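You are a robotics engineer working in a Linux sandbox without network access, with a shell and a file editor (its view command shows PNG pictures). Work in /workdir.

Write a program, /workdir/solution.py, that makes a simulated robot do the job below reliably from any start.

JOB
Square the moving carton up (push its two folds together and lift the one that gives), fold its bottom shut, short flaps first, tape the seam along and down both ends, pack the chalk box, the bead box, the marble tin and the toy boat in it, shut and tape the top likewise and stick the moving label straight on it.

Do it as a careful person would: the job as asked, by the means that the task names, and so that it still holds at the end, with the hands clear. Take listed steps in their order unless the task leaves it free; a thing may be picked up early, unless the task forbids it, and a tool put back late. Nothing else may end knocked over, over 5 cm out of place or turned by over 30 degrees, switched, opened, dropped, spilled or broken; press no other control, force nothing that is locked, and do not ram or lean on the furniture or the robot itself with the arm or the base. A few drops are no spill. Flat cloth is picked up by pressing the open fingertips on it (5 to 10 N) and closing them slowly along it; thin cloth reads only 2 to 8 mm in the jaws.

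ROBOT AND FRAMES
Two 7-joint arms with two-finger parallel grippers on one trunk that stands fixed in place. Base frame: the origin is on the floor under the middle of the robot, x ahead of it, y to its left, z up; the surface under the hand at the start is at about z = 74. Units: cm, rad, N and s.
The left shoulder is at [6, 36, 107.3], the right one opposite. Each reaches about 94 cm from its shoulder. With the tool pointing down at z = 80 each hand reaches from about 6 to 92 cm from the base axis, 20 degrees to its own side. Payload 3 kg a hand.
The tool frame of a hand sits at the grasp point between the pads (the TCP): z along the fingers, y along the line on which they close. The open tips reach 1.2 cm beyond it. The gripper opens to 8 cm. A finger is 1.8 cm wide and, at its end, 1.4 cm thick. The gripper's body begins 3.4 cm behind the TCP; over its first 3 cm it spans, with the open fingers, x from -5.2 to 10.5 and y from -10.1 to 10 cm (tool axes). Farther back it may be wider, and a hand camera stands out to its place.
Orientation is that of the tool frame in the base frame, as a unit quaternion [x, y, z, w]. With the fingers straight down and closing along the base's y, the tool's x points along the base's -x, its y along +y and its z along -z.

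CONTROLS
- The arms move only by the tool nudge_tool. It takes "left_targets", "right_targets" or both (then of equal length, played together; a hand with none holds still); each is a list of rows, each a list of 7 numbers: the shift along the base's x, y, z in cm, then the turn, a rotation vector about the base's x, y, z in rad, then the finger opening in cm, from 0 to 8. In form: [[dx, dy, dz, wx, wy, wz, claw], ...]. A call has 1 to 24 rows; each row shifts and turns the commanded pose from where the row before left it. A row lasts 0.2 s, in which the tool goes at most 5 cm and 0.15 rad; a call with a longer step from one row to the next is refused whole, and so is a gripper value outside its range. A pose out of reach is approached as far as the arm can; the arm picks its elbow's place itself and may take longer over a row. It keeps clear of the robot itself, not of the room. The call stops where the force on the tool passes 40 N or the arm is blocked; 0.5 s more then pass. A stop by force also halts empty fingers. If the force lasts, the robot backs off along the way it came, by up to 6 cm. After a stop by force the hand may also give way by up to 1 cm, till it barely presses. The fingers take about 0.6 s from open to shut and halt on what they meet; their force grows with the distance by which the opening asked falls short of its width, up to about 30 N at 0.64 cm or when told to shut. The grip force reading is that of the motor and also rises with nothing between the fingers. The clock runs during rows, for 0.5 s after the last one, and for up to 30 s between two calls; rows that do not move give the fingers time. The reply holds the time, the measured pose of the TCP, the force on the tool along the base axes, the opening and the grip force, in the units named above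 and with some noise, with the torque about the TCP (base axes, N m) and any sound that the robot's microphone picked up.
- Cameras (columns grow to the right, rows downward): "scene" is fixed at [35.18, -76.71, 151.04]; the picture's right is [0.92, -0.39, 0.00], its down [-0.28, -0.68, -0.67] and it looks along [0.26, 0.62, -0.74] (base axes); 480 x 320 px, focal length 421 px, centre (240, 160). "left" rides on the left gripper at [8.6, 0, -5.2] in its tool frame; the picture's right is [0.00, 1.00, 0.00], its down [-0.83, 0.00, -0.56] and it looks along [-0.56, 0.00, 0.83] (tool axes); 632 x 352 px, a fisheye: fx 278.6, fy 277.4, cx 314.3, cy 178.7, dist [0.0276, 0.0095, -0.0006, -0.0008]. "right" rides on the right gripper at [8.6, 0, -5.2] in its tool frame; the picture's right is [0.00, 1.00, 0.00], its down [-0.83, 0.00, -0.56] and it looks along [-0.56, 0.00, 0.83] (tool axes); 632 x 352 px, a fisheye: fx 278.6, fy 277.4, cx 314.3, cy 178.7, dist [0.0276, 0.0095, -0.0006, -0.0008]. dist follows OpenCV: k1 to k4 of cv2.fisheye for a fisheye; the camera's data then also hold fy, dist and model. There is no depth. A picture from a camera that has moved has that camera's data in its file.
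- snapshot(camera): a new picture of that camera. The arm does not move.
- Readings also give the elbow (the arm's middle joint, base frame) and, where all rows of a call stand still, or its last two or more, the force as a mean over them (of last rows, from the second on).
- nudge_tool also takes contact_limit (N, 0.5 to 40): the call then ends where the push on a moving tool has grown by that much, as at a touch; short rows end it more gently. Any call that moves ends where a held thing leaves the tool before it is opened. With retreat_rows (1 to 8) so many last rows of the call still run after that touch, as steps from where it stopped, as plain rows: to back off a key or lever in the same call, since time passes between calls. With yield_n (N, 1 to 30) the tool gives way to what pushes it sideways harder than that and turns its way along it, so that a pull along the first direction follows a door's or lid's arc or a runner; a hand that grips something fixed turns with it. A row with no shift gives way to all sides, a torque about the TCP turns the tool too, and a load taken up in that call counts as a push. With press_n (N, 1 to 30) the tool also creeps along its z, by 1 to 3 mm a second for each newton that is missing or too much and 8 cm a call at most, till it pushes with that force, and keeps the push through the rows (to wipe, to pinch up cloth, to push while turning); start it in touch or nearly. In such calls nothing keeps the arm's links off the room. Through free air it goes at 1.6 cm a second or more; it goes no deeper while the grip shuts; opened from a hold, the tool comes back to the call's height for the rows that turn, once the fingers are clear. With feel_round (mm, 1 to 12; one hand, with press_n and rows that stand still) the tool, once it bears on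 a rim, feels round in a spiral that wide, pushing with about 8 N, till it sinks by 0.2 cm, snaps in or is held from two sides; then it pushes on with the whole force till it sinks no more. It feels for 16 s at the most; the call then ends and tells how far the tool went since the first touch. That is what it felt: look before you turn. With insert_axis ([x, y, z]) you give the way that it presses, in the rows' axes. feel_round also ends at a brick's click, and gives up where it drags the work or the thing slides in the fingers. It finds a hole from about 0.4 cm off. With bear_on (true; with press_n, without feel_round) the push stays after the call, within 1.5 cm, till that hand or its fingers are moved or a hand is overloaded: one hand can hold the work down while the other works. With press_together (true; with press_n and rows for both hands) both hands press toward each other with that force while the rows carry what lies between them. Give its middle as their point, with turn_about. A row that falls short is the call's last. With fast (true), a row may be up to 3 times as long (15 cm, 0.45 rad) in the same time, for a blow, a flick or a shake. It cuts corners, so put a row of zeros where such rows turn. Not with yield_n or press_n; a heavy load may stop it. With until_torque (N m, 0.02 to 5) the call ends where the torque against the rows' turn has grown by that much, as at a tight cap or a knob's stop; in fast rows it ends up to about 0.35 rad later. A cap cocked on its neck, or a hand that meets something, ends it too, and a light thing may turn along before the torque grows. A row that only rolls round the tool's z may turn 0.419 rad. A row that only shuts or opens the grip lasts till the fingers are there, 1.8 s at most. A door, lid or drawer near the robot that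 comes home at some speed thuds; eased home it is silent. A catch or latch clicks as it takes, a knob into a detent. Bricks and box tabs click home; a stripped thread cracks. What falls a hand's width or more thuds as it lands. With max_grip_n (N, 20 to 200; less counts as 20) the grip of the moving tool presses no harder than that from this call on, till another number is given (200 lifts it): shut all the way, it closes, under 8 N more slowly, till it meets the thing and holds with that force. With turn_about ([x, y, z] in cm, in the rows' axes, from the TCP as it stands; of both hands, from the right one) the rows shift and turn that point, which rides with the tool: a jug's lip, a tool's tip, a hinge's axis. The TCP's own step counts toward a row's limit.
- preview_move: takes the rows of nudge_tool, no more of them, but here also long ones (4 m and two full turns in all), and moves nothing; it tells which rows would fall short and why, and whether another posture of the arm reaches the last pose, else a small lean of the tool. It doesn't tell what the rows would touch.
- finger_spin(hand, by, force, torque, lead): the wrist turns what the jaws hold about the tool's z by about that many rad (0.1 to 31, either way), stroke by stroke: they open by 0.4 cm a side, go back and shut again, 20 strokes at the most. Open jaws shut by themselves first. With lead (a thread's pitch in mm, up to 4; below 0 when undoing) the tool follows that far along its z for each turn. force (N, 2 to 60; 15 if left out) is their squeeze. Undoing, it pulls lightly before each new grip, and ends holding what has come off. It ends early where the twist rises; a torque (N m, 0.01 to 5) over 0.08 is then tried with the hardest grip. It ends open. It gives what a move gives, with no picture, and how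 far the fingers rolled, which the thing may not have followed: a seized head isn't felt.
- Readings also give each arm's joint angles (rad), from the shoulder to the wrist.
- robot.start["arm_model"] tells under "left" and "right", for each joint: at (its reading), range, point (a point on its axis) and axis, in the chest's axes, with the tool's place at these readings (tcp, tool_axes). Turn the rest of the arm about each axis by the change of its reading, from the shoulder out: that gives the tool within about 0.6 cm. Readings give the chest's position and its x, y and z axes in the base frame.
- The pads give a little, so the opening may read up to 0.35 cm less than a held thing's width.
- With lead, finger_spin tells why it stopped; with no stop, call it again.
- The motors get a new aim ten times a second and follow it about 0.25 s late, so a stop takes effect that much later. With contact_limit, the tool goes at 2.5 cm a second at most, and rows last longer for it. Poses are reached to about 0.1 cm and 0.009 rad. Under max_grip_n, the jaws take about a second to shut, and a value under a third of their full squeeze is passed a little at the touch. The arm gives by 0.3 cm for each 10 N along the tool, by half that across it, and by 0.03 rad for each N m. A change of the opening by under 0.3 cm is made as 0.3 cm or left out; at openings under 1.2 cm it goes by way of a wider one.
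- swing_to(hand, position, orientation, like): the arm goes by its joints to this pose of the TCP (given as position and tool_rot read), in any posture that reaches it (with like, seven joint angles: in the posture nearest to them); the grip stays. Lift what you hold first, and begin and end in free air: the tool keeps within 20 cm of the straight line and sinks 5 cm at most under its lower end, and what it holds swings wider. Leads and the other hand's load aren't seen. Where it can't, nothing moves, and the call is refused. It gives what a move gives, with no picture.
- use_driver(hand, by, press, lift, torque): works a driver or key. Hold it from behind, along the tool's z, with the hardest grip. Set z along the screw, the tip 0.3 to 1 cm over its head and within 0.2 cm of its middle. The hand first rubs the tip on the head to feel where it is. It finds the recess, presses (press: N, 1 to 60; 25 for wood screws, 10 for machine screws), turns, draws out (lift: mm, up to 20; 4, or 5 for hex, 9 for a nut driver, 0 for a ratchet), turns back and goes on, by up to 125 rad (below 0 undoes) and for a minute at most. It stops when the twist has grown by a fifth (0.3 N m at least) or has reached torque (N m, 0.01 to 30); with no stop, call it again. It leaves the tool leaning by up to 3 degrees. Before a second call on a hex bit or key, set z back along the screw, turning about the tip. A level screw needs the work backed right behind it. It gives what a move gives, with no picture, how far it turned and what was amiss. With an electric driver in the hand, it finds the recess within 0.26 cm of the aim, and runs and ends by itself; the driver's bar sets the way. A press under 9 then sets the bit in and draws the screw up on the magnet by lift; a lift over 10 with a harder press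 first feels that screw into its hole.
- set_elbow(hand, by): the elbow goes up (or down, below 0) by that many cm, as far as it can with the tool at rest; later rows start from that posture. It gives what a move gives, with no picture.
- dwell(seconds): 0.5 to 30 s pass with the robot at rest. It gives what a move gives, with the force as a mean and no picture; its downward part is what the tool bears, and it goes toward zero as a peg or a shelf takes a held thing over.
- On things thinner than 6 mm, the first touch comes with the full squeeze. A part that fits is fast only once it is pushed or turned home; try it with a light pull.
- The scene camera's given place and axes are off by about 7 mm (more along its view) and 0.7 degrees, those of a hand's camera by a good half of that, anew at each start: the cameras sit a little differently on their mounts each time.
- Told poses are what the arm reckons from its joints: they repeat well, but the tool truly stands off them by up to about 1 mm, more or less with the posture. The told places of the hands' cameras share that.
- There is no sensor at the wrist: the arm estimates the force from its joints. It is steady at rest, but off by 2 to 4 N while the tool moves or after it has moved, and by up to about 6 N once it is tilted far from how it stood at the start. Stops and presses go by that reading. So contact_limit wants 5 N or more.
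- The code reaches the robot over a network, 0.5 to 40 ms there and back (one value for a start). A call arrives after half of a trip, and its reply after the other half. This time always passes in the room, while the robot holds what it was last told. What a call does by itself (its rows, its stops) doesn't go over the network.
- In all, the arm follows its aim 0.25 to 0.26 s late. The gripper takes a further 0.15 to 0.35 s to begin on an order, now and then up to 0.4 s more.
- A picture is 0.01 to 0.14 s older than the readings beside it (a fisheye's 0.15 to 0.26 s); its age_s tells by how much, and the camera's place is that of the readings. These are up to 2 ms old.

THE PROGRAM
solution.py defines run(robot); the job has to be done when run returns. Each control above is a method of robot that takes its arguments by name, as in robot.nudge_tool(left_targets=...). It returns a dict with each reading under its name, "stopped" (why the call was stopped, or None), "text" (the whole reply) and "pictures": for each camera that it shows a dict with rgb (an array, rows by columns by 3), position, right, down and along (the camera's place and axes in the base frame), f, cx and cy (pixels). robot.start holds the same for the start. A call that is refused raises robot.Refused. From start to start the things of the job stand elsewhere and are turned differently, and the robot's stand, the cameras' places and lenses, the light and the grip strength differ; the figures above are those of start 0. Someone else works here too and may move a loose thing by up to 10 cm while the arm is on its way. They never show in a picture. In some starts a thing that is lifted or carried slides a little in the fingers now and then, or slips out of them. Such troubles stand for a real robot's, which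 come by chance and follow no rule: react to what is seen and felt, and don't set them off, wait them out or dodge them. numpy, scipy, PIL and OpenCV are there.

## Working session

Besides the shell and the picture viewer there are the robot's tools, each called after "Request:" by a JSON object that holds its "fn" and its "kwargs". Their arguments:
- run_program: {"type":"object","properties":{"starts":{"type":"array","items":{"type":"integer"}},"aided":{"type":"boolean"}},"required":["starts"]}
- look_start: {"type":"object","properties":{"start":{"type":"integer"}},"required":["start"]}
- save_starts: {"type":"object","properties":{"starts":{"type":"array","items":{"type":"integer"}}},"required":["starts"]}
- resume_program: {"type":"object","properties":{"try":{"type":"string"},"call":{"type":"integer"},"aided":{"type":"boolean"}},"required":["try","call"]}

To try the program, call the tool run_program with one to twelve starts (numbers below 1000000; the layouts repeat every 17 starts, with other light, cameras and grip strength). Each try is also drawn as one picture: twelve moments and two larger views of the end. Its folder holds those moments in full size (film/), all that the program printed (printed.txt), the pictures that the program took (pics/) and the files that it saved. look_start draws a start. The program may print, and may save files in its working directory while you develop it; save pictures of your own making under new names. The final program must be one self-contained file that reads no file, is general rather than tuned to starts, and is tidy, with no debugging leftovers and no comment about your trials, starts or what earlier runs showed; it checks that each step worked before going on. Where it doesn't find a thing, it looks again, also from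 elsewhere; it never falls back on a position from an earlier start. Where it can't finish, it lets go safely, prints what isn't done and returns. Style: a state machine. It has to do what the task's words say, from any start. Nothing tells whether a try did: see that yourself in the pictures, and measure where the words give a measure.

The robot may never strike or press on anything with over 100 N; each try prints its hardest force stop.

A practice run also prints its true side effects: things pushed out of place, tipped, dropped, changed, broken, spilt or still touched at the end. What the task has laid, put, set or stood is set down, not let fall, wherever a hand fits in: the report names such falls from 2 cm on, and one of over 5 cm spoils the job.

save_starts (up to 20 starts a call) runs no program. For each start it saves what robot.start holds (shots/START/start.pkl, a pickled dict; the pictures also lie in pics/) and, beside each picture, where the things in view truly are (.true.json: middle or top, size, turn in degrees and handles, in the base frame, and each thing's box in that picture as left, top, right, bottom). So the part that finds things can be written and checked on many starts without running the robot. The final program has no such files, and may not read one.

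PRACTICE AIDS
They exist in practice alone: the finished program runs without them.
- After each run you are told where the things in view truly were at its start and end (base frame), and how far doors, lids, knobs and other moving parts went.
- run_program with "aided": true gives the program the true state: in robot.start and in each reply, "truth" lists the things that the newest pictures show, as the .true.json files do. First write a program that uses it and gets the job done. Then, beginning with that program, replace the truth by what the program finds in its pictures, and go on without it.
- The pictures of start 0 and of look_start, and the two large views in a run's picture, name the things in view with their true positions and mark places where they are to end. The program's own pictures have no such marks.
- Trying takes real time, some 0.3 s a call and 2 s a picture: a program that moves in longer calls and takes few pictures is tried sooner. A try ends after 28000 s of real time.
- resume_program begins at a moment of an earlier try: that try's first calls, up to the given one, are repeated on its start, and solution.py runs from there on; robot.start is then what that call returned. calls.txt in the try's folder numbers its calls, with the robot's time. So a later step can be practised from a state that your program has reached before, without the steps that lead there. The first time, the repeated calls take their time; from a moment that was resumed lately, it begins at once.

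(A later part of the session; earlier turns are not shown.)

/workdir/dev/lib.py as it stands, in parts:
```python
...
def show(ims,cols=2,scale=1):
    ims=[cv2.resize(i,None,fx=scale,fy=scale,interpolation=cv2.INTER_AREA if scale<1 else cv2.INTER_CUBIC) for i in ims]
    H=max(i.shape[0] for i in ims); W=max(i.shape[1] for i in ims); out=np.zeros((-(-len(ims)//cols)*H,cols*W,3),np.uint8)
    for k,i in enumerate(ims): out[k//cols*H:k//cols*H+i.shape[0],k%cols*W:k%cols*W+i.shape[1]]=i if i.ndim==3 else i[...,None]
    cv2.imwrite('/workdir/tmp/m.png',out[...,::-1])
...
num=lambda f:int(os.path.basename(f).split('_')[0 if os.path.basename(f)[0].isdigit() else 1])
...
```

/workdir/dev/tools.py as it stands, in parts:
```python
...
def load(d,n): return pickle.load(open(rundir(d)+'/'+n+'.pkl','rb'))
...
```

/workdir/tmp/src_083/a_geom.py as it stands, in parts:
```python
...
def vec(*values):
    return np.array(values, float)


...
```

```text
truly, at the start (base frame, cm): moving carton middle [47.8, 3.0, 74.2], turned -80.0 degrees; chalk box middle [63.7, 28.8, 76.4], turned 96.0 degrees; moving carton inside top [43.4, 2.3, 81.8], turned -80.0 degrees; bead box middle [51.7, 48.1, 76.8], turned 96.0 degrees; marble tin middle [53.7, 38.1, 76.8], turned 9.0 degrees; toy boat middle [61.4, 44.2, 77.0], turned 95.0 degrees; moving label middle [59.0, -47.7, 82.6], turned -88.0 degrees; moving carton back wall middle [50.4, -11.7, 75.1], turned to 178.0 degrees (shut 90.0, open 0.0); moving carton back bottom flap middle [41.6, -13.3, 75.1], turned to 0.0 degrees (shut 90.0, open 0.0); small yellow play board middle [52.6, 36.6, 74.5], turned 9.0 degrees; moving carton back top flap middle [59.1, -10.2, 75.1], turned to 0.0 degrees (shut 90.0, open 0.0); moving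 carton left wall middle [47.2, 6.5, 74.8], turned to 2.0 degrees (shut 90.0, open 0.0); moving carton front bottom flap middle [39.1, 1.5, 74.2], turned to 0.0 degrees (shut 90.0, open 0.0); moving carton right bottom flap middle [42.6, -16.7, 74.4], turned to -0.0 degrees (shut 90.0, open 0.0); moving carton left bottom flap middle [38.9, 5.0, 74.8], turned to 0.0 degrees (shut 90.0, open 0.0); moving carton front top flap middle [56.6, 4.5, 74.2], turned to 0.0 degrees (shut 90.0, open 0.0)
truly, at the end (base frame, cm): moving carton middle [64.7, -3.8, 79.2], turned -57.0 degrees; moving label middle [55.7, -10.5, 84.5], turned 33.0 degrees; moving carton left top flap middle [54.6, -1.9, 83.9], turned to 89.9 degrees (shut 90.0, open 0.0); moving carton right top flap middle [62.2, -14.5, 83.9], turned to 89.9 degrees (shut 90.0, open 0.0); moving carton front top flap middle [61.5, -5.8, 84.3], turned to 90.2 degrees (shut 90.0, open 0.0); moving carton back top flap middle [55.3, -10.5, 84.3], turned to 90.1 degrees (shut 90.0, open 0.0); moving carton left wall middle [52.4, 1.2, 79.2], turned to 87.4 degrees (shut 90.0, open 0.0); moving carton right wall middle [64.4, -17.6, 79.2], turned to 87.4 degrees (shut 90.0, open 0.0); moving carton back wall middle [52.1, -12.6, 79.2], turned to 92.6 degrees (shut 90.0, open 0.0); red tape gun middle [51.5, -31.7, 78.0], turned 2.0 degrees; moving carton leaflet middle [82.3, 5.7, 87.3], turned -92.0 degrees; label feeder middle [61.8, -47.6, 78.8], turned -88.0 degrees; small brown play board middle [52.0, -40.1, 74.5], turned -88.0 degrees
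truly, parts that move: moving carton back wall turns from 90 (shut) to 0 (open) degrees: 178 at the start, 75 to 178 on the way, 92.6 at the end; moving carton back bottom flap turns from 90 (shut) to 0 (open) degrees: 0 at the start, -28.3 to 90.3 on the way, 90 at the end; moving carton back top flap turns from 90 (shut) to 0 (open) degrees: 0 at the start, -125.6 to 90.3 on the way, 90.1 at the end; moving carton left wall turns from 90 (shut) to 0 (open) degrees: 2 at the start, 2 to 105 on the way, 87.4 at the end; moving carton front bottom flap turns from 90 (shut) to 0 (open) degrees: 0 at the start, -28.1 to 90.3 on the way, 90 at the end; moving carton right bottom flap turns from 90 (shut) to 0 (open) degrees: -0 at the start, -1.4 to 96.1 on the way, 89.7 at the end; moving carton left bottom flap turns from 90 (shut) to 0 (open) degrees: 0 at the start, -1.5 to 98.3 on the way, 89.7 at the end; moving carton front top flap turns from 90 (shut) to 0 (open) degrees: 0 at the start, -125 to 90.3 on the way, 90.2 at the end

start 1028: the program ran to its end; ended at 471 s after 365 calls; force stops 0; side effects: none; picture: runs/089_start1028/film.png
truly, at the start (base frame, cm): moving carton middle [71.0, -7.5, 74.2], turned -90.0 degrees; chalk box middle [83.8, 19.6, 76.4], turned 84.0 degrees; moving carton inside top [66.5, -7.5, 81.8], turned -90.0 degrees; bead box middle [76.2, 41.0, 76.8], turned 84.0 degrees; marble tin middle [76.1, 30.8, 76.8], turned -3.0 degrees; toy boat middle [84.9, 35.1, 77.0], turned 83.0 degrees; moving label middle [79.0, -59.8, 82.6], turned -90.0 degrees; moving carton back bottom flap middle [62.1, -22.5, 75.1], turned to 0.0 degrees (shut 90.0, open 0.0); moving carton back wall middle [71.0, -22.5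, 75.1], turned to 178.0 degrees (shut 90.0, open 0.0); moving carton front bottom flap middle [62.1, -7.5, 74.2], turned to 0.0 degrees (shut 90.0, open 0.0); moving carton left bottom flap middle [62.5, -4.0, 74.8], turned to 0.0 degrees (shut 90.0, open 0.0); moving carton back top flap middle [79.9, -22.5, 75.1], turned to 0.0 degrees (shut 90.0, open 0.0); red tape gun middle [71.9, -43.5, 78.0], turned 0.0 degrees; moving carton left wall middle [71.0, -4.0, 74.8], turned to 2.0 degrees (shut 90.0, open 0.0); moving carton front top flap middle [79.9, -7.5, 74.2], turned to 0.0 degrees (shut 90.0, open 0.0); moving carton left top flap middle [79.5, -4.0, 74.8], turned to 0.0 degrees (shut 90.0, open 0.0)
truly, at the end (base frame, cm): moving carton middle [68.3, -4.8, 79.2], turned -63.0 degrees; chalk box middle [83.8, 19.6, 76.4], turned 84.0 degrees; moving carton inside top [61.4, -8.3, 74.8], turned -63.0 degrees; bead box middle [76.2, 41.0, 76.8], turned 84.0 degrees; marble tin middle [76.1, 30.8, 76.8], turned -3.0 degrees; toy boat middle [84.9, 35.1, 77.0], turned 83.0 degrees; moving label middle [79.0, -59.8, 82.6], turned -90.0 degrees; moving carton back top flap middle [51.8, -14.0, 86.0], turned to -64.4 degrees (shut 90.0, open 0.0); moving carton front top flap middle [71.3, -3.3, 86.0], turned to -63.2 degrees (shut 90.0, open 0.0); moving carton left top flap middle [54.8, 4.3, 85.7], turned to -62.1 degrees (shut 90.0, open 0.0); moving carton right top flap middle [68.3, -21.5, 85.8], turned to -61.0 degrees (shut 90.0, open 0.0); moving carton back wall middle [54.9, -12.4, 79.2], turned to 92.5 degrees (shut 90.0, open 0.0); moving carton left wall middle [56.4, 1.3, 79.2], turned to 87.5 degrees (shut 90.0, open 0.0); moving carton right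 wall middle [66.6, -18.6, 79.2], turned to 87.5 degrees (shut 90.0, open 0.0); red tape gun middle [71.9, -43.5, 78.0], turned 0.0 degrees; moving carton back bottom flap middle [58.3, -10.7, 74.2], turned to 90.0 degrees (shut 90.0, open 0.0)
truly, parts that move: moving carton back bottom flap turns from 90 (shut) to 0 (open) degrees: 0 at the start, -24.6 to 90.3 on the way, 90 at the end; moving carton back wall turns from 90 (shut) to 0 (open) degrees: 178 at the start, 77.4 to 178 on the way, 92.5 at the end; moving carton front bottom flap turns from 90 (shut) to 0 (open) degrees: 0 at the start, -25.6 to 90.3 on the way, 90 at the end; moving carton left bottom flap turns from 90 (shut) to 0 (open) degrees: 0 at the start, -0.8 to 92.1 on the way, 89.7 at the end; moving carton back top flap turns from 90 (shut) to 0 (open) degrees: 0 at the start, -126.4 to 3.7 on the way, -64.4 at the end; moving carton left wall turns from 90 (shut) to 0 (open) degrees: 2 at the start, 2 to 102.6 on the way, 87.5 at the end; moving carton front top flap turns from 90 (shut) to 0 (open) degrees: 0 at the start, -124.4 to 2.8 on the way, -63.2 at the end; moving carton left top flap turns from 90 (shut) to 0 (open) degrees: 0 at the start, -122 to 0 on the way, -62.1 at the end
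In take_toy: a move ended early (out of reach)
In take_toy: a move ended early (out of reach)
In take_toy: a move ended early (out of reach)
In take_toy: a move ended early (out of reach)
In take_toy: a move ended early (out of reach)
Not done: packing the chalk box, packing the bead box, packing the marble tin, packing the toy boat, shutting and taping the top, sticking the label on

start 52731: the program ran to its end; ended at 714 s after 551 calls; force stops 0; side effects: none; picture: runs/089_start52731/film.png
truly, at the start (base frame, cm): moving carton middle [60.6, -2.2, 74.2], turned -93.0 degrees; chalk box middle [52.5, 17.3, 76.4], turned -3.0 degrees; moving carton inside top [56.1, -2.0, 81.8], turned -93.0 degrees; bead box middle [73.5, 26.0, 76.8], turned -3.0 degrees; marble tin middle [63.3, 25.6, 76.8], turned -90.0 degrees; toy boat middle [68.1, 17.0, 77.0], turned -4.0 degrees; moving label middle [70.8, -53.4, 82.6], turned -94.0 degrees; moving carton back bottom flap middle [50.8, -16.7, 75.1], turned to 0.0 degrees (shut 90.0, open 0.0); moving carton back wall middle [59.7, -17.2, 75.1], turned to 178.0 degrees (shut 90.0, open 0.0); moving carton front bottom flap middle [51.7, -1.7, 74.2], turned to 0.0 degrees (shut 90.0, open 0.0); moving carton back top flap middle [68.6, -17.7, 75.1], turned to 0.0 degrees (shut 90.0, open 0.0); moving carton left bottom flap middle [52.3, 1.7, 74.8], turned to 0.0 degrees (shut 90.0, open 0.0); small yellow play board middle [62.0, 27.0, 74.5], turned -90.0 degrees; moving carton left wall middle [60.8, 1.3, 74.8], turned to 2.0 degrees (shut 90.0, open 0.0); red tape gun middle [64.8, -36.5, 78.0], turned -4.0 degrees; moving carton front top flap middle [69.4, -2.8, 74.2], turned to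 0.0 degrees (shut 90.0, open 0.0)
truly, at the end (base frame, cm): moving carton middle [64.4, -6.5, 79.2], turned -58.0 degrees; moving label middle [55.1, -12.8, 84.5], turned 32.0 degrees; moving carton left top flap middle [54.3, -4.4, 83.9], turned to 89.8 degrees (shut 90.0, open 0.0); moving carton right top flap middle [61.7, -17.1, 83.9], turned to 89.8 degrees (shut 90.0, open 0.0); moving carton front top flap middle [61.1, -8.5, 84.3], turned to 90.2 degrees (shut 90.0, open 0.0); moving carton back top flap middle [54.9, -13.1, 84.3], turned to 90.1 degrees (shut 90.0, open 0.0); moving carton left wall middle [52.1, -1.3, 79.2], turned to 87.5 degrees (shut 90.0, open 0.0); moving carton right wall middle [63.9, -20.3, 79.2], turned to 87.5 degrees (shut 90.0, open 0.0); moving carton back wall middle [51.6, -15.1, 79.2], turned to 92.5 degrees (shut 90.0, open 0.0); red tape gun middle [65.2, -36.8, 78.0], turned -5.0 degrees; small brown play board middle [64.7, -45.1, 74.5], turned -94.0 degrees; moving carton leaflet middle [94.4, 0.7, 87.3], turned -80.0 degrees; label feeder middle [73.8, -53.6, 78.8], turned -94.0 degrees
truly, parts that move: moving carton back bottom flap turns from 90 (shut) to 0 (open) degrees: 0 at the start, -25.2 to 90.3 on the way, 90 at the end; moving carton back wall turns from 90 (shut) to 0 (open) degrees: 178 at the start, 75.1 to 178 on the way, 92.5 at the end; moving carton front bottom flap turns from 90 (shut) to 0 (open) degrees: 0 at the start, -25.1 to 90.3 on the way, 90 at the end; moving carton back top flap turns from 90 (shut) to 0 (open) degrees: 0 at the start, -126.1 to 90.3 on the way, 90.1 at the end; moving carton left bottom flap turns from 90 (shut) to 0 (open) degrees: 0 at the start, -1.2 to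 92.1 on the way, 89.7 at the end; moving carton left wall turns from 90 (shut) to 0 (open) degrees: 2 at the start, 2 to 104.9 on the way, 87.5 at the end; moving carton front top flap turns from 90 (shut) to 0 (open) degrees: 0 at the start, -124.9 to 90.3 on the way, 90.2 at the end; moving carton left top flap turns from 90 (shut) to 0 (open) degrees: 0 at the start, -123.6 to 92.5 on the way, 89.8 at the end

start 118204: the program ran to its end; ended at 725 s after 590 calls; force stops 0; side effects: moving label is still touched; picture: runs/089_start118204/film.png
truly, at the start (base frame, cm): moving carton middle [65.5, 13.1, 74.2], turned -96.0 degrees; chalk box middle [52.5, 32.3, 76.4], turned -3.0 degrees; moving carton inside top [61.1, 13.5, 81.8], turned -96.0 degrees; bead box middle [73.5, 41.0, 76.8], turned -3.0 degrees; marble tin middle [63.3, 40.6, 76.8], turned -90.0 degrees; toy boat middle [68.1, 32.0, 77.0], turned -4.0 degrees; moving label middle [70.0, -37.1, 82.6], turned -92.0 degrees; moving carton back wall middle [64.1, -1.9, 75.1], turned to 178.0 degrees (shut 90.0, open 0.0); moving carton back top flap middle [72.9, -2.7, 75.1], turned to 0.0 degrees (shut 90.0, open 0.0); moving carton back bottom flap middle [55.2, -1.0, 75.1], turned to 0.0 degrees (shut 90.0, open 0.0); red tape gun middle [63.5, -20.5, 78.0], turned -2.0 degrees; small yellow play board middle [62.0, 42.0, 74.5], turned -90.0 degrees; moving carton front top flap middle [74.4, 12.2, 74.2], turned to 0.0 degrees (shut 90.0, open 0.0); moving carton left wall middle [65.9, 16.6, 74.8], turned to 2.0 degrees (shut 90.0, open 0.0); moving carton front bottom flap middle [56.7, 13.9, 74.2], turned to 0.0 degrees (shut 90.0, open 0.0); moving carton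 left top flap middle [74.3, 15.7, 74.8], turned to 0.0 degrees (shut 90.0, open 0.0)
truly, at the end (base frame, cm): moving carton middle [63.7, 9.5, 79.2], turned -49.0 degrees; moving label middle [52.8, -40.0, 111.3], turned 0.0 degrees; label feeder middle [72.6, -37.2, 78.8], turned -92.0 degrees; small brown play board middle [63.3, -29.1, 74.5], turned -92.0 degrees; red tape gun middle [63.3, -20.2, 78.0], turned -3.0 degrees
truly, parts that move: moving carton back wall turns from 90 (shut) to 0 (open) degrees: 178 at the start, 83.5 to 178 on the way, 92.5 at the end; moving carton back top flap turns from 90 (shut) to 0 (open) degrees: 0 at the start, -126.8 to 90.1 on the way, 90 at the end; moving carton back bottom flap turns from 90 (shut) to 0 (open) degrees: 0 at the start, -27.9 to 90.3 on the way, 90 at the end; moving carton front top flap turns from 90 (shut) to 0 (open) degrees: 0 at the start, -124.8 to 90.1 on the way, 90 at the end; moving carton left wall turns from 90 (shut) to 0 (open) degrees: 2 at the start, 2 to 96.5 on the way, 87.5 at the end; moving carton front bottom flap turns from 90 (shut) to 0 (open) degrees: 0 at the start, -27.3 to 90.3 on the way, 90 at the end; moving carton left top flap turns from 90 (shut) to 0 (open) degrees: 0 at the start, -122.4 to 92.7 on the way, 89.7 at the end; moving carton left bottom flap turns from 90 (shut) to 0 (open) degrees: 0 at the start, 0 to 96.2 on the way, 89.7 at the end
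In take_gun: what was held has slipped out
In stick_label: the label is not seen in the hand
In stick_label: the label is not seen in the hand
In take_label: the label is not in view
In take_label: the label is not in view
In take_label: the label is not in view
In take_label: the label is not in view
Not done: sticking the label on

start 264953: the program ran to its end; ended at 456 s after 360 calls; force stops 0; side effects: none; picture: runs/089_start264953/film.png
truly, at the start (base frame, cm): moving carton middle [71.0, -7.5, 74.2], turned -90.0 degrees; chalk box middle [83.8, 19.6, 76.4], turned 84.0 degrees; moving carton inside top [66.5, -7.5, 81.8], turned -90.0 degrees; bead box middle [76.2, 41.0, 76.8], turned 84.0 degrees; marble tin middle [76.1, 30.8, 76.8], turned -3.0 degrees; toy boat middle [84.9, 35.1, 77.0], turned 83.0 degrees; moving label middle [79.0, -59.8, 82.6], turned -90.0 degrees; moving carton back bottom flap middle [62.1, -22.5, 75.1], turned to 0.0 degrees (shut 90.0, open 0.0); moving carton back wall middle [71.0, -22.5, 75.1], turned to 178.0 degrees (shut 90.0, open 0.0); small yellow play board middle [74.6, 29.6, 74.5], turned -3.0 degrees; moving carton front bottom flap middle [62.1, -7.5, 74.2], turned to 0.0 degrees (shut 90.0, open 0.0); moving carton left bottom flap middle [62.5, -4.0, 74.8], turned to 0.0 degrees (shut 90.0, open 0.0); moving carton left wall middle [71.0, -4.0, 74.8], turned to 2.0 degrees (shut 90.0, open 0.0); moving carton back top flap middle [79.9, -22.5, 75.1], turned to 0.0 degrees (shut 90.0, open 0.0); moving carton front top flap middle [79.9, -7.5, 74.2], turned to 0.0 degrees (shut 90.0, open 0.0); moving carton left top flap middle [79.5, -4.0, 74.8], turned to 0.0 degrees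 (shut 90.0, open 0.0)
truly, at the end (base frame, cm): moving carton middle [68.2, -4.7, 79.2], turned -62.0 degrees; chalk box middle [83.8, 19.6, 76.4], turned 84.0 degrees; moving carton inside top [61.4, -8.3, 74.8], turned -62.0 degrees; bead box middle [76.2, 41.0, 76.8], turned 84.0 degrees; marble tin middle [76.1, 30.8, 76.8], turned -3.0 degrees; toy boat middle [84.9, 35.1, 77.0], turned 83.0 degrees; moving label middle [79.0, -59.8, 82.6], turned -90.0 degrees; moving carton back top flap middle [51.8, -14.0, 86.0], turned to -64.1 degrees (shut 90.0, open 0.0); moving carton front top flap middle [71.2, -3.1, 86.0], turned to -62.8 degrees (shut 90.0, open 0.0); moving carton left top flap middle [54.6, 4.3, 85.7], turned to -62.4 degrees (shut 90.0, open 0.0); moving carton right top flap middle [68.5, -21.3, 85.7], turned to -62.0 degrees (shut 90.0, open 0.0); moving carton back wall middle [54.9, -12.4, 79.2], turned to 92.6 degrees (shut 90.0, open 0.0); moving carton left wall middle [56.3, 1.3, 79.2], turned to 87.4 degrees (shut 90.0, open 0.0); moving carton right wall middle [66.7, -18.4, 79.2], turned to 87.4 degrees (shut 90.0, open 0.0); red tape gun middle [71.7, -43.6, 78.0], turned 0.0 degrees; moving carton back bottom flap middle [58.3, -10.6, 74.2], turned to 90.0 degrees (shut 90.0, open 0.0)
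truly, parts that move: moving carton back bottom flap turns from 90 (shut) to 0 (open) degrees: 0 at the start, -27 to 90.3 on the way, 90 at the end; moving carton back wall turns from 90 (shut) to 0 (open) degrees: 178 at the start, 79.6 to 178 on the way, 92.6 at the end; moving carton front bottom flap turns from 90 (shut) to 0 (open) degrees: 0 at the start, -28.7 to 90.3 on the way, 90.1 at the end; moving carton left bottom flap turns from 90 (shut) to 0 (open) degrees: 0 at the start, 0 to 97.4 on the way, 89.7 at the end; moving carton left wall turns from 90 (shut) to 0 (open) degrees: 2 at the start, 2 to 100.4 on the way, 87.4 at the end; moving carton back top flap turns from 90 (shut) to 0 (open) degrees: 0 at the start, -126 to 3.2 on the way, -64.1 at the end; moving carton front top flap turns from 90 (shut) to 0 (open) degrees: 0 at the start, -124 to 3.3 on the way, -62.8 at the end; moving carton left top flap turns from 90 (shut) to 0 (open) degrees: 0 at the start, -122.3 to 0 on the way, -62.4 at the end
In take_toy: a move ended early (out of reach)
In take_toy: a move ended early (out of reach)
In take_toy: a move ended early (out of reach)
In take_toy: a move ended early (out of reach)
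In take_toy: a move ended early (out of reach)
Not done: packing the chalk box, packing the bead box, packing the marble tin, packing the toy boat, shutting and taping the top, sticking the label on

start 390017: the program ran to its end; ended at 735 s after 559 calls; force stops 0; side effects: none; picture: runs/089_start390017/film.png
truly, at the start (base frame, cm): moving carton middle [65.5, 13.1, 74.2], turned -96.0 degrees; chalk box middle [52.5, 32.3, 76.4], turned -3.0 degrees; moving carton inside top [61.1, 13.5, 81.8], turned -96.0 degrees; bead box middle [73.5, 41.0, 76.8], turned -3.0 degrees; marble tin middle [63.3, 40.6, 76.8], turned -90.0 degrees; toy boat middle [68.1, 32.0, 77.0], turned -4.0 degrees; moving label middle [70.0, -37.1, 82.6], turned -92.0 degrees; moving carton back bottom flap middle [55.2, -1.0, 75.1], turned to 0.0 degrees (shut 90.0, open 0.0); moving carton back wall middle [64.1, -1.9, 75.1], turned to 178.0 degrees (shut 90.0, open 0.0); small yellow play board middle [62.0, 42.0, 74.5], turned -90.0 degrees; red tape gun middle [63.5, -20.5, 78.0], turned -2.0 degrees; moving carton front bottom flap middle [56.7, 13.9, 74.2], turned to 0.0 degrees (shut 90.0, open 0.0); moving carton back top flap middle [72.9, -2.7, 75.1], turned to 0.0 degrees (shut 90.0, open 0.0); moving carton left bottom flap middle [57.4, 17.4, 74.8], turned to 0.0 degrees (shut 90.0, open 0.0); moving carton left wall middle [65.9, 16.6, 74.8], turned to 2.0 degrees (shut 90.0, open 0.0); moving carton front top flap middle [74.4, 12.2, 74.2], turned to 0.0 degrees (shut 90.0, open 0.0)
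truly, at the end (base frame, cm): moving carton middle [63.8, 9.1, 79.2], turned -48.0 degrees; moving label middle [56.0, 1.2, 84.5], turned 42.0 degrees; moving carton right top flap middle [63.2, -1.9, 83.9], turned to 89.7 degrees (shut 90.0, open 0.0); moving carton left top flap middle [53.5, 9.3, 83.9], turned to 89.7 degrees (shut 90.0, open 0.0); moving carton back top flap middle [55.7, 0.9, 84.3], turned to 89.9 degrees (shut 90.0, open 0.0); moving carton front top flap middle [61.0, 6.5, 84.3], turned to 89.9 degrees (shut 90.0, open 0.0); moving carton right wall middle [65.8, -4.6, 79.2], turned to 87.4 degrees (shut 90.0, open 0.0); moving carton left wall middle [50.8, 12.0, 79.2], turned to 87.4 degrees (shut 90.0, open 0.0); moving carton back wall middle [52.9, -1.7, 79.2], turned to 92.6 degrees (shut 90.0, open 0.0); red tape gun middle [63.5, -20.7, 78.0], turned -3.0 degrees; small brown play board middle [63.4, -29.1, 74.5], turned -92.0 degrees; moving carton leaflet middle [93.7, 16.0, 87.3], turned -89.0 degrees; label feeder middle [72.7, -37.2, 78.8], turned -92.0 degrees
truly, parts that move: moving carton back bottom flap turns from 90 (shut) to 0 (open) degrees: 0 at the start, -27.5 to 90.3 on the way, 90 at the end; moving carton back wall turns from 90 (shut) to 0 (open) degrees: 178 at the start, 76.3 to 178 on the way, 92.6 at the end; moving carton front bottom flap turns from 90 (shut) to 0 (open) degrees: 0 at the start, -28.2 to 90.3 on the way, 90 at the end; moving carton back top flap turns from 90 (shut) to 0 (open) degrees: 0 at the start, -127.5 to 90 on the way, 89.9 at the end; moving carton left bottom flap turns from 90 (shut) to 0 (open) degrees: 0 at the start, -0.8 to 97.1 on the way, 89.7 at the end; moving carton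 left wall turns from 90 (shut) to 0 (open) degrees: 2 at the start, 2 to 103.7 on the way, 87.4 at the end; moving carton front top flap turns from 90 (shut) to 0 (open) degrees: 0 at the start, -123.5 to 90 on the way, 89.9 at the end; moving carton left top flap turns from 90 (shut) to 0 (open) degrees: 0 at the start, -123.1 to 92 on the way, 89.7 at the end

start 577340: the program ran to its end; ended at 729 s after 561 calls; force stops 0; side effects: none; picture: runs/089_start577340/film.png
truly, at the start (base frame, cm): chalk box middle [52.5, 32.3, 76.4], turned -3.0 degrees; moving carton inside top [61.1, 13.5, 81.8], turned -96.0 degrees; bead box middle [73.5, 41.0, 76.8], turned -3.0 degrees; marble tin middle [63.3, 40.6, 76.8], turned -90.0 degrees; toy boat middle [68.1, 32.0, 77.0], turned -4.0 degrees; moving label middle [70.0, -37.1, 82.6], turned -92.0 degrees; red tape gun middle [63.5, -20.5, 78.0], turned -2.0 degrees; moving carton back top flap middle [72.9, -2.7, 75.1], turned to 0.0 degrees (shut 90.0, open 0.0); moving carton back wall middle [64.1, -1.9, 75.1], turned to 178.0 degrees (shut 90.0, open 0.0); small brown play board middle [63.3, -29.1, 74.5], turned -92.0 degrees; moving carton right bottom flap middle [55.3, -4.5, 74.4], turned to -0.0 degrees (shut 90.0, open 0.0); label feeder middle [72.6, -37.2, 78.8], turned -92.0 degrees; moving carton back bottom flap middle [55.2, -1.0, 75.1], turned to 0.0 degrees (shut 90.0, open 0.0); small yellow play board middle [62.0, 42.0, 74.5], turned -90.0 degrees; moving carton left bottom flap middle [57.4, 17.4, 74.8], turned to 0.0 degrees (shut 90.0, open 0.0); moving carton front top flap middle [74.4, 12.2, 74.2], turned to 0.0 degrees (shut 90.0, open 0.0)
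truly, at the end (base frame, cm): moving carton middle [64.3, 8.7, 79.2], turned -49.0 degrees; moving label middle [56.5, 0.7, 84.5], turned 42.0 degrees; moving carton left top flap middle [54.0, 9.1, 83.9], turned to 89.8 degrees (shut 90.0, open 0.0); moving carton right top flap middle [63.5, -2.2, 83.9], turned to 89.9 degrees (shut 90.0, open 0.0); moving carton front top flap middle [61.5, 6.2, 84.3], turned to 90.2 degrees (shut 90.0, open 0.0); moving carton back top flap middle [56.1, 0.6, 84.3], turned to 90.1 degrees (shut 90.0, open 0.0); moving carton left wall middle [51.4, 11.8, 79.2], turned to 87.4 degrees (shut 90.0, open 0.0); moving carton right wall middle [66.1, -5.0, 79.2], turned to 87.4 degrees (shut 90.0, open 0.0); moving carton back wall middle [53.2, -1.9, 79.2], turned to 92.6 degrees (shut 90.0, open 0.0); red tape gun middle [63.3, -20.5, 78.0], turned -2.0 degrees; small brown play board middle [63.4, -29.1, 74.5], turned -92.0 degrees; moving carton leaflet middle [93.7, 16.0, 87.3], turned -89.0 degrees; label feeder middle [72.7, -37.2, 78.8], turned -92.0 degrees
truly, parts that move: moving carton back top flap turns from 90 (shut) to 0 (open) degrees: 0 at the start, -127.8 to 90.3 on the way, 90.1 at the end; moving carton back wall turns from 90 (shut) to 0 (open) degrees: 178 at the start, 76.8 to 178 on the way, 92.6 at the end; moving carton right bottom flap turns from 90 (shut) to 0 (open) degrees: -0 at the start, -1.5 to 96.2 on the way, 89.7 at the end; moving carton back bottom flap turns from 90 (shut) to 0 (open) degrees: 0 at the start, -28.2 to 90.2 on the way, 90 at the end; moving carton left bottom flap turns from 90 (shut) to 0 (open) degrees: 0 at the start, -1.4 to 96.2 on the way, 89.7 at the end; moving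 carton front top flap turns from 90 (shut) to 0 (open) degrees: 0 at the start, -121.8 to 90.3 on the way, 90.2 at the end; moving carton front bottom flap turns from 90 (shut) to 0 (open) degrees: 0 at the start, -27.1 to 90.2 on the way, 90 at the end; moving carton left top flap turns from 90 (shut) to 0 (open) degrees: 0 at the start, -122.7 to 92.8 on the way, 89.8 at the end

start 731862: the program ran to its end; ended at 779 s after 602 calls; force stops 1, the hardest at 40 N; side effects: none; picture: runs/089_start731862/film.png
truly, at the start (base frame, cm): moving carton middle [56.5, 1.3, 74.2], turned -95.0 degrees; chalk box middle [52.5, 22.3, 76.4], turned -3.0 degrees; moving carton inside top [52.0, 1.7, 81.8], turned -95.0 degrees; bead box middle [73.5, 31.0, 76.8], turned -3.0 degrees; marble tin middle [63.3, 30.6, 76.8], turned -90.0 degrees; toy boat middle [68.1, 22.0, 77.0], turned -4.0 degrees; moving label middle [70.0, -49.1, 82.6], turned -88.0 degrees; moving carton back wall middle [55.1, -13.7, 75.1], turned to 178.0 degrees (shut 90.0, open 0.0); moving carton back bottom flap middle [46.3, -12.9, 75.1], turned to 0.0 degrees (shut 90.0, open 0.0); moving carton back top flap middle [64.0, -14.5, 75.1], turned to 0.0 degrees (shut 90.0, open 0.0); red tape gun middle [62.3, -32.9, 78.0], turned 2.0 degrees; small yellow play board middle [62.0, 32.0, 74.5], turned -90.0 degrees; moving carton front bottom flap middle [47.6, 2.1, 74.2], turned to 0.0 degrees (shut 90.0, open 0.0); moving carton front top flap middle [65.3, 0.5, 74.2], turned to 0.0 degrees (shut 90.0, open 0.0); moving carton left wall middle [56.8, 4.8, 74.8], turned to 2.0 degrees (shut 90.0, open 0.0); moving carton left bottom flap middle [48.3, 5.5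, 74.8], turned to 0.0 degrees (shut 90.0, open 0.0)
truly, at the end (base frame, cm): moving carton middle [64.6, -3.8, 79.2], turned -57.0 degrees; moving label middle [55.8, -10.2, 84.5], turned 32.0 degrees; moving carton left top flap middle [54.5, -2.0, 83.9], turned to 89.8 degrees (shut 90.0, open 0.0); moving carton right top flap middle [62.3, -14.5, 83.9], turned to 89.9 degrees (shut 90.0, open 0.0); moving carton front top flap middle [61.4, -5.9, 84.3], turned to 90.2 degrees (shut 90.0, open 0.0); moving carton back top flap middle [55.3, -10.6, 84.3], turned to 90.1 degrees (shut 90.0, open 0.0); moving carton left wall middle [52.3, 1.1, 79.2], turned to 87.4 degrees (shut 90.0, open 0.0); moving carton right wall middle [64.5, -17.6, 79.2], turned to 87.4 degrees (shut 90.0, open 0.0); moving carton back wall middle [52.1, -12.7, 79.2], turned to 92.6 degrees (shut 90.0, open 0.0); red tape gun middle [62.1, -32.7, 78.0], turned 2.0 degrees; small brown play board middle [62.8, -41.5, 74.5], turned -88.0 degrees; moving carton leaflet middle [93.3, 0.6, 87.3], turned -94.0 degrees; label feeder middle [72.7, -49.0, 78.8], turned -88.0 degrees
truly, parts that move: moving carton back wall turns from 90 (shut) to 0 (open) degrees: 178 at the start, 77 to 178 on the way, 92.6 at the end; moving carton back bottom flap turns from 90 (shut) to 0 (open) degrees: 0 at the start, -27 to 90.3 on the way, 90 at the end; moving carton back top flap turns from 90 (shut) to 0 (open) degrees: 0 at the start, -126.8 to 90.3 on the way, 90.1 at the end; moving carton front bottom flap turns from 90 (shut) to 0 (open) degrees: 0 at the start, -28.5 to 90.3 on the way, 90 at the end; moving carton front top flap turns from 90 (shut) to 0 (open) degrees: 0 at the start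, -123.2 to 90.3 on the way, 90.2 at the end; moving carton left wall turns from 90 (shut) to 0 (open) degrees: 2 at the start, 2 to 103 on the way, 87.4 at the end; moving carton left bottom flap turns from 90 (shut) to 0 (open) degrees: 0 at the start, -0.8 to 96.1 on the way, 89.7 at the end; moving carton left top flap turns from 90 (shut) to 0 (open) degrees: 0 at the start, -122.6 to 92.7 on the way, 89.8 at the end
In open_up: a move ended early (stopped in row 6 (left hand): the force on the tool passed its limit at 40 N (the readings are from after the stop); the commanded pose is now the measured one)

start 905449: the program ran to its end; ended at 724 s after 582 calls; force stops 0; side effects: moving label is still touched; picture: runs/089_start905449/film.png
truly, at the start (base frame, cm): moving carton middle [56.5, 1.2, 74.2], turned -95.0 degrees; chalk box middle [52.5, 22.3, 76.4], turned -3.0 degrees; moving carton inside top [52.0, 1.6, 81.8], turned -95.0 degrees; bead box middle [73.5, 31.0, 76.8], turned -3.0 degrees; marble tin middle [63.3, 30.6, 76.8], turned -90.0 degrees; toy boat middle [68.1, 22.0, 77.0], turned -4.0 degrees; moving label middle [69.9, -49.1, 82.6], turned -88.0 degrees; small yellow play board middle [62.0, 32.0, 74.5], turned -90.0 degrees; red tape gun middle [62.3, -33.0, 78.0], turned 2.0 degrees; moving carton back top flap middle [64.0, -14.5, 75.1], turned to 0.0 degrees (shut 90.0, open 0.0); moving carton back wall middle [55.1, -13.7, 75.1], turned to 178.0 degrees (shut 90.0, open 0.0); moving carton back bottom flap middle [46.3, -12.9, 75.1], turned to 0.0 degrees (shut 90.0, open 0.0); small brown play board middle [62.7, -41.5, 74.5], turned -88.0 degrees; moving carton left wall middle [56.8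, 4.7, 74.8], turned to 2.0 degrees (shut 90.0, open 0.0); tennis ball middle [85.2, 47.5, 77.3], turned 95.0 degrees; moving carton left top flap middle [65.2, 4.0, 74.8], turned to 0.0 degrees (shut 90.0, open 0.0)
truly, at the end (base frame, cm): moving carton middle [64.2, -4.3, 79.2], turned -58.0 degrees; moving label middle [52.2, -52.4, 111.3], turned -1.0 degrees; label feeder middle [72.6, -49.0, 78.8], turned -88.0 degrees; small brown play board middle [62.7, -41.5, 74.5], turned -88.0 degrees; red tape gun middle [62.0, -33.0, 78.0], turned 1.0 degrees
truly, parts that move: moving carton back top flap turns from 90 (shut) to 0 (open) degrees: 0 at the start, -126.1 to 90.3 on the way, 90.2 at the end; moving carton back wall turns from 90 (shut) to 0 (open) degrees: 178 at the start, 78.7 to 178 on the way, 92.5 at the end; moving carton back bottom flap turns from 90 (shut) to 0 (open) degrees: 0 at the start, -26.8 to 90.1 on the way, 90 at the end; moving carton left wall turns from 90 (shut) to 0 (open) degrees: 2 at the start, 2 to 101.3 on the way, 87.5 at the end; moving carton left top flap turns from 90 (shut) to 0 (open) degrees: 0 at the start, -123 to 92.4 on the way, 89.9 at the end; moving carton front top flap turns from 90 (shut) to 0 (open) degrees: 0 at the start, -123.8 to 90.3 on the way, 90.3 at the end; moving carton front bottom flap turns from 90 (shut) to 0 (open) degrees: 0 at the start, -28.7 to 90.1 on the way, 90 at the end; moving carton left bottom flap turns from 90 (shut) to 0 (open) degrees: 0 at the start, -1.4 to 96.8 on the way, 89.7 at the end
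In stick_label: the label is not seen in the hand
In stick_label: the label is not seen in the hand
In take_label: the label is not in view
In take_label: the label is not in view
In take_label: the label is not in view
In take_label: the label is not in view
Not done: sticking the label on
```

```bash
cd /workdir; ls runs/089_start1028; tail -50 runs/089_start1028/calls.txt; cat dev/mk.py; cat dev/lib.py; cat dev/main.py; cat src/z_dev.py
```

```text
calls.txt
film
film.png
pics
printed.txt
solution.py
316 415.7 s nudge_tool
317 415.8 s preview_move
318 416.5 s nudge_tool
319 416.5 s snapshot
320 418.1 s nudge_tool
321 418.8 s nudge_tool
322 421.0 s nudge_tool
323 423.1 s swing_to
324 424.8 s swing_to
325 426.1 s nudge_tool
326 426.8 s nudge_tool
327 426.8 s snapshot
328 426.9 s preview_move
329 426.9 s preview_move
330 429.2 s nudge_tool
331 429.2 s snapshot
332 431.6 s swing_to
333 433.4 s swing_to
334 434.7 s nudge_tool
335 434.7 s preview_move
336 435.4 s nudge_tool
337 435.4 s snapshot
338 437.0 s nudge_tool
339 438.5 s nudge_tool
340 440.8 s nudge_tool
341 442.7 s swing_to
342 445.1 s swing_to
343 447.1 s nudge_tool
344 447.9 s nudge_tool
345 447.9 s snapshot
346 448.0 s preview_move
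347 448.0 s preview_move
348 450.3 s nudge_tool
349 450.3 s snapshot
350 452.8 s swing_to
351 454.1 s nudge_tool
352 454.1 s preview_move
353 454.8 s nudge_tool
354 454.8 s snapshot
355 456.8 s nudge_tool
356 456.8 s snapshot
357 458.7 s nudge_tool
358 460.0 s nudge_tool
359 462.1 s nudge_tool
360 464.6 s swing_to
361 466.2 s swing_to
362 468.2 s nudge_tool
363 468.9 s nudge_tool
364 469.0 s snapshot
365 470.7 s nudge_tool
#!/usr/bin/env python3
# mk.py [stop=STATE] [from=RUN:STATE[:k]] [extra files]
import sys,glob,base64,os,py_compile
os.chdir('/workdir'); o=dict(a.split('=') for a in sys.argv[1:] if '=' in a); extra=[a for a in sys.argv[1:] if '=' not in a]
ck=''
if 'from' in o:
    r,st,*k=o['from'].split(':'); d=glob.glob('runs/%s*'%r)[0]; f=sorted(glob.glob(d+'/ck_*_%s.pkl'%st),key=lambda f:int(os.path.basename(f).split('_')[1]))[int(k[0]) if k else -1]
    ck=base64.b64encode(open(f,'rb').read()).decode(); print('resume',os.path.basename(d),int(os.path.basename(f).split('_')[1]))
src=''.join(open(f).read() for f in sorted(glob.glob('src/[a-y]_*.py'))+['src/z_dev.py']+extra+['dev/main.py'])
open('solution.py','w').write(src+'\nSTOP=%r\nCHECK=%r\n'%(o.get('stop'),ck)); py_compile.compile('solution.py',doraise=True)
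import glob,sys,os,pickle,json
exec(''.join(open(f).read() for f in sorted(glob.glob('/workdir/src/[a-y]_*.py'))))
np.set_printoptions(precision=1, suppress=True, linewidth=220)
def best(hand,poses):
    q=postures(hand,poses[0])
    if not len(q): return -9,None,None
    r,e=follow(hand,q,poses); i=np.argmax(r); return r[i],q[i],e[i]
def rd(f): return pickle.load(open(f,'rb'))
def cams(): return {h:Camera() for h in HANDS}
def view(f,C):
    d=rd(f); n=os.path.basename(f)[:-4]; h=LEFT if (n[-1]=='l' or n[0]=='l') else RIGHT; st=d['state']
    at=lambda h:(np.array(st[h+'_position']),Rotation.from_quat(st[h+'_tool_rot']).as_matrix(),st[h+'_opening']); v=View(C[h],d['pic'],at(h),at(OTHER[h])); v.truth={t['name']:t for t in d['truth'] or []}; v.state=st; v.file=f; v.hand=h; v.raw=d['pic']['rgb']
    return v
def draw(v,fits,k=1):
    im=(v.raw*(.55+.45*v.free[...,None])).astype(np.uint8); im=cv2.resize(im,None,fx=k,fy=k,interpolation=cv2.INTER_CUBIC)
    for f in fits:
        for vv,index,shares,pix,nor,w in f.pairs:
            if vv is v:
                m=v.project(on_slabs(f.shape(*f.values),index,shares)); ok=(np.linalg.norm(m-pix,axis=1)<2.1)&(w>.25)
                for p,o in zip(m,ok): cv2.circle(im,tuple(int((x+.5)*k*16-8) for x in p),12,(0,255,0) if o else (255,0,0),-1,cv2.LINE_AA,4)
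    return im
def layout(s):
    """all that is known of a layout at its start"""
    T={}
    fs=[f for k in range(s%17,400,17) for f in glob.glob('/workdir/shots/%d/pics/*.true.json'%k)]
    for f in fs:
        for t in json.load(open(f))['things']: T[t['name']]=t
    for k in range(s%17,400,17):
        for f in glob.glob('/workdir/runs/*_start%d/[lr][12].pkl'%k)+glob.glob('/workdir/runs/*_start%d/00?_survey*.pkl'%k):
            try:
                for t in rd(f)['truth'] or []: T.setdefault(t['name'],t)
            except Exception: pass
    return T
def show(ims,cols=2,scale=1):
    ims=[cv2.resize(i,None,fx=scale,fy=scale,interpolation=cv2.INTER_AREA if scale<1 else cv2.INTER_CUBIC) for i in ims]
    H=max(i.shape[0] for i in ims); W=max(i.shape[1] for i in ims); out=np.zeros((-(-len(ims)//cols)*H,cols*W,3),np.uint8)
    for k,i in enumerate(ims): out[k//cols*H:k//cols*H+i.shape[0],k%cols*W:k%cols*W+i.shape[1]]=i if i.ndim==3 else i[...,None]
    cv2.imwrite('/workdir/tmp/m.png',out[...,::-1])
def start_of(f): return int(f.split('_start')[1].split('/')[0])
def runviews(d,pat='*'):
    """views of a run with the cameras as calibrated there"""
    d=glob.glob('/workdir/runs/%s*'%d)[0]; ck=rd(sorted(glob.glob(d+'/ck_*.pkl'))[-1]); C=cams()
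    for h in HANDS: C[h].__dict__.update(ck['cams'][h])
    return [view(f,C) for f in sorted(glob.glob(d+'/[0-9]*_%s.pkl'%pat))]
def ortho(v,P,z,ar,br,res=20):
    A,B=np.meshgrid(np.arange(ar[0],ar[1],1/res),np.arange(br[1],br[0],-1/res))
    im=v.sample(v.raw,v.project(P(0,0,z)+A[...,None]*P.a+B[...,None]*P.b)).copy(); ov=im.copy()
    for a in range(int(np.ceil(ar[0])),int(ar[1])+1):
        x=int((a-ar[0])*res); cv2.line(ov,(x,0),(x,9999),(0,255,255),1)
        if a%2==0: cv2.putText(im,str(a),(x+1,10),0,.35,(0,0,255),1); cv2.putText(ov,str(a),(x+1,10),0,.35,(0,0,255),1)
    for b in range(int(np.ceil(br[0])),int(br[1])+1):
        y=int((br[1]-b)*res); cv2.line(ov,(0,y),(9999,y),(0,255,255),1)
        if b%2==0: cv2.putText(im,str(b),(1,y-1),0,.35,(0,0,255),1); cv2.putText(ov,str(b),(1,y-1),0,.35,(0,0,255),1)
    return cv2.addWeighted(im,.8,ov,.2,0)
def job(run,state,k=0):
    ck=rd(sorted(glob.glob('runs/%s/ck_*_%s.pkl'%(run,state)))[k]); un=lambda v:Place(*v[1:]) if isinstance(v,tuple) and len(v)==4 and isinstance(v[0],str) else {k:un(x) for k,x in v.items()} if isinstance(v,dict) else v
    j=Job.__new__(Job); j.__dict__.update(un(ck['job'])); j.boards=un(ck['eyes'])['boards']; j.ck=ck; return j
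num=lambda f:int(os.path.basename(f).split('_')[0 if os.path.basename(f)[0].isdigit() else 1])
def visits(run,state):
    """(job after the state, views taken in it) for each visit of a state"""
    d='/workdir/runs/'+run; cks=sorted(glob.glob(d+'/ck_*.pkl'),key=lambda f:(num(f),os.path.getmtime(f))); C=cams()
    for h in HANDS: C[h].__dict__.update(rd(cks[-1])['cams'][h])
    un=lambda v:Place(*v[1:]) if isinstance(v,tuple) and len(v)==4 and isinstance(v[0],str) else {k:un(x) for k,x in v.items()} if isinstance(v,dict) else v
    for a,b in zip(cks,cks[1:]+[None]):
        if a.endswith('_%s.pkl'%state):
            ck=rd(b or a); j=Job.__new__(Job); j.__dict__.update(un(ck['job'])); j.boards=un(ck['eyes'])['boards']; j.ck=ck
            j.before=un(rd(a)['job'])
            yield j,[view(f,C) for f in sorted(glob.glob(d+'/[0-9]*_%s_?.pkl'%state),key=num) if num(a)<num(f)<=(num(b) if b else 1e9)]

RENAME={'find_toy':'take_toy'}
def run(robot):
    import base64
    job=Job(robot); state='survey'
    for t in robot.start.get('truth') or []: TRUTH[t['name']]=dict(t,n=0)
    if CHECK:
        ck=pickle.loads(base64.b64decode(CHECK)); state=ck['state']; NCALL[0]=ck['n']; TRUTH.update(ck['truth'])
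        un=lambda v:Place(*v[1:]) if isinstance(v,tuple) and len(v)==4 and isinstance(v[0],str) and v[0]=='Place' else {k:un(x) for k,x in v.items()} if isinstance(v,dict) else v
        job.__dict__.update(un(ck['job'])); job.visits=Counter(job.visits); job.arms.load,job.arms.lost=ck.get('load',(None,None)); job.toys=[t for t in TOYS if t.name in ck.get('toys',[t.name])]; state=RENAME.get(state,state); job.arms.aim,job.arms.claw=ck['aim'],ck['claw']; [job.eyes.cameras[h].__dict__.update(ck['cams'][h]) for h in HANDS]; job.eyes.__dict__.update(un(ck['eyes']))
    else: pickle.dump(robot.start,open('start.pkl','wb'))
    pk=lambda v:('Place',v.x,v.y,v.yaw) if isinstance(v,Place) else {k:pk(x) for k,x in v.items() if k not in('arms','eyes','toys')} if isinstance(v,dict) else v
    while state:
        STATE[0]=state; log('==',state,NCALL[0],'%.0fs'%job.arms.readings['t'])
        pickle.dump(dict(toys=[t.name for t in job.toys],state=state,n=NCALL[0],truth=TRUTH,job=pk(job.__dict__),cams={h:c.__dict__ for h,c in job.eyes.cameras.items()},eyes=pk({k:v for k,v in job.eyes.__dict__.items() if k not in('cameras','first','fits','newest')}),aim=job.arms.aim,load=(job.arms.load,job.arms.lost),claw=job.arms.claw),open('ck_%03d_%s.pkl'%(NCALL[0],state),'wb'))
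        if state==STOP or not hasattr(job,state): break
        try: state=job.step(state) if hasattr(job,'step') else getattr(job,state)()
        except Exception: log(traceback.format_exc()[-900:]); break
# ---- dev only
import pickle, json, time, traceback
np.set_printoptions(precision=1, suppress=True, linewidth=220)
_log=open('log.txt','w')
def log(*a): _log.write(' '.join(str(x) for x in a)+'\n'); _log.flush()
TRUTH={}; NCALL=[0]; QUIET=[False]
def _f(v): return '['+' '.join('%.1f'%x for x in v)+']'
_call=Arms.call
def _logged(self,name,**kw):
    try: rep=_call(self,name,**kw)
    except Exception as e: log('REFUSED',name,e); raise
    NCALL[0]+=1
    if name=='snapshot':
        for t in rep.get('truth') or []: TRUTH[t['name']]=dict(t,n=NCALL[0])
        return rep
    if name=='preview_move':
        if 'short' in rep['text']: log('#%d preview'%NCALL[0],rep['text'][:220])
        return rep
    hs=[h for h in HANDS if h+'_targets' in kw or kw.get('hand')==h]
    ex=[l for l in rep['text'].split('\n') if not l.startswith(('t:','left_','right_','chest','left joints','right joints','stops so far'))]
    if not QUIET[0] or ex and not ex[0].startswith('heard'):
        log('#%d %.0fs%s'%(NCALL[0],rep['t'],' sw' if name=='swing_to' else ''),*['%s%s F%s o%.1f q%s'%(h[0].upper(),_f(self.pose(h)[0]),_f(self.force(h)),self.opening(h),'['+' '.join('%.2f'%x for x in self.joints(h))+']') for h in hs],' | '.join(ex)[:200])
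    return rep
Arms.call=_logged
import sys
def _pic(self,cam,_o=Arms.picture):
    pic=_o(self,cam); tr=self.readings.get('truth'); name='%03d_%s_%s'%(NCALL[0],STATE[0],cam[0])
    pickle.dump({'pic':pic,'truth':tr,'state':{k:v for k,v in self.readings.items() if k.startswith(('left','right','t'))and k!='truth'}},open(name+'.pkl','wb')); cv2.imwrite(name+'.png',pic['rgb'][:,:,::-1]); return pic
Arms.picture=_pic; STATE=['']
def tell(*keys):
    for n,t in TRUTH.items():
        if any(k in n for k in keys) and t['n']>=NCALL[0]-1: log('   T',n,{k:v for k,v in t.items() if k in('centre','top','yaw','tilt','now','handles')})
def angles():
    c=TRUTH.get('moving carton'); i=TRUTH.get('moving carton inside'); new=lambda t:t and t['n']>=NCALL[0]-1
    log('   A',' '.join('%s=%.0f'%(''.join(w[0] for w in n.split()[2:]),t['now']) for n,t in sorted(TRUTH.items()) if 'now' in t and new(t) and abs(t['now'])>1.5), new(c) and (c['centre'],c['yaw'],c['tilt']), new(i) and i['top'])
def _settle(fits,*a,_o=settle,**k):
    r=_o(fits,*a,**k); log('   fit',*['%s %.2f'%(_f(f.values),f.agreement) for f in fits]); return r
settle=_settle
def _wrapeyes(name):
    o=getattr(Eyes,name)
    def w(self,*a,**k):
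        try: return o(self,*a,**k)
        finally: angles()
    setattr(Eyes,name,w)
for _n in ('calibrate','lying','box','confirm'): _wrapeyes(_n)
def _gih(self,_o=Eyes.gun_in_hand,**k):
    r=_o(self,**k); t=TRUTH.get('red tape gun')
    if t and t['n']>=NCALL[0]-1:
        g=compose(self.arms.pose(RIGHT),r); log('   gun err centre',_f(g[0]+g[1]@vec(5,1.67,0)-t['centre']),'handle',_f(g[0]+g[1]@vec(-4.4,0,0)-t['handles'][0]))
    return r
Eyes.gun_in_hand=_gih
def _gun(self,*a,_o=Eyes.gun):
    r=_o(self,*a); log('   gun centre',_f(r(5,1.67)),'%.1f'%r.yaw); tell('gun'); return r
Eyes.gun=_gun
def _toy(self,toy,*a,_o=Eyes.toy):
    r=_o(self,toy,*a); log('   toy',r and _f(r.values)); tell(toy.name); return r
Eyes.toy=_toy
def _pack(self,_o=Job.pack_toy):
    try: return _o(self)
    finally: tell('chalk','bead','tin','boat'); angles()
Job.pack_toy=_pack
def _look(self,*a,_o=Eyes.look):
    r=_o(self,*a)
    if 'label' in STATE[0]: tell('moving label')
    return r
Eyes.look=_look

def print(*a,_p=print): _p(*a); log('!!',*a)

def _conf(self,what,*a,_o=Eyes.confirm):
    log('   confirm',what,_f(a[3]))
    try: return _o(self,what,*a)
    finally:
        if 'carton' not in what: tell(what)
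Eyes.confirm=_conf

def _conft(self,toy,*a,_o=Eyes.confirm_toy):
    try: return _o(self,toy,*a)
    finally: tell(toy.name)
Eyes.confirm_toy=_conft
```

```bash
cd /workdir && for s in 118204 905449; do ls runs/089_start$s/pics | grep png | tail -42 | tr '\n' ' '; echo; done
```

```text
442_left.png 443_right.png 450_left.png 451_right.png 456_left.png 457_right.png 473_right.png 477_right.png 481_right.png 484_right.png 486_right.png 491_right.png 495_right.png 498_right.png 500_right.png 508_right.png 551_right.png 558_right.png 562_left.png 563_right.png 566_right.png 570_right.png 578_left.png 587_left.png 591_left.png 596_left.png 601_right.png 603_right.png 605_right.png 608_right.png 613_right.png 615_right.png 617_right.png 619_right.png 623_right.png 625_right.png 627_right.png 629_right.png 633_right.png 635_right.png 637_right.png 639_right.png 
424_right.png 432_left.png 436_left.png 437_right.png 442_left.png 443_right.png 450_left.png 451_right.png 457_left.png 458_right.png 474_right.png 477_right.png 481_right.png 484_right.png 486_right.png 493_right.png 541_right.png 549_right.png 553_left.png 554_right.png 557_right.png 563_right.png 570_left.png 580_left.png 584_left.png 589_left.png 594_right.png 596_right.png 598_right.png 600_right.png 604_right.png 606_right.png 608_right.png 610_right.png 614_right.png 617_right.png 619_right.png 621_right.png 625_right.png 627_right.png 629_right.png 631_right.png 
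```

```bash
cd /workdir && cat > dev/fin.py <<'E'
"""helpers for the pictures of final-build runs"""
exec(open('/workdir/dev/lib.py').read())
M=Rotation.from_matrix(np.array([[0,1,0],[-.83,0,-.56],[-.56,0,.83]]).T).as_matrix()
def pic(f):
    p=json.load(open(f[:-4]+'.json')); p['rgb']=cv2.imread(f)[...,::-1].copy(); return p
def hand(p,o=8):
    A=Rotation.from_matrix(np.column_stack([p[k] for k in('right','down','along')])).as_matrix()@M.T
    return np.array(p['position'])-A@vec(8.6,0,-5.2),A,o
def pics(d): return [f for f in sorted(glob.glob(d+'/pics/*.png'),key=num) if num(f)>0]
E
python3 -c "
exec(open('dev/fin.py').read())
show([pic('runs/089_start%s.png'%n)['rgb'] for n in ('118204/pics/587_left','905449/pics/580_left','118204/pics/596_left','905449/pics/589_left')],2)
"
```

```text
(no output)
```

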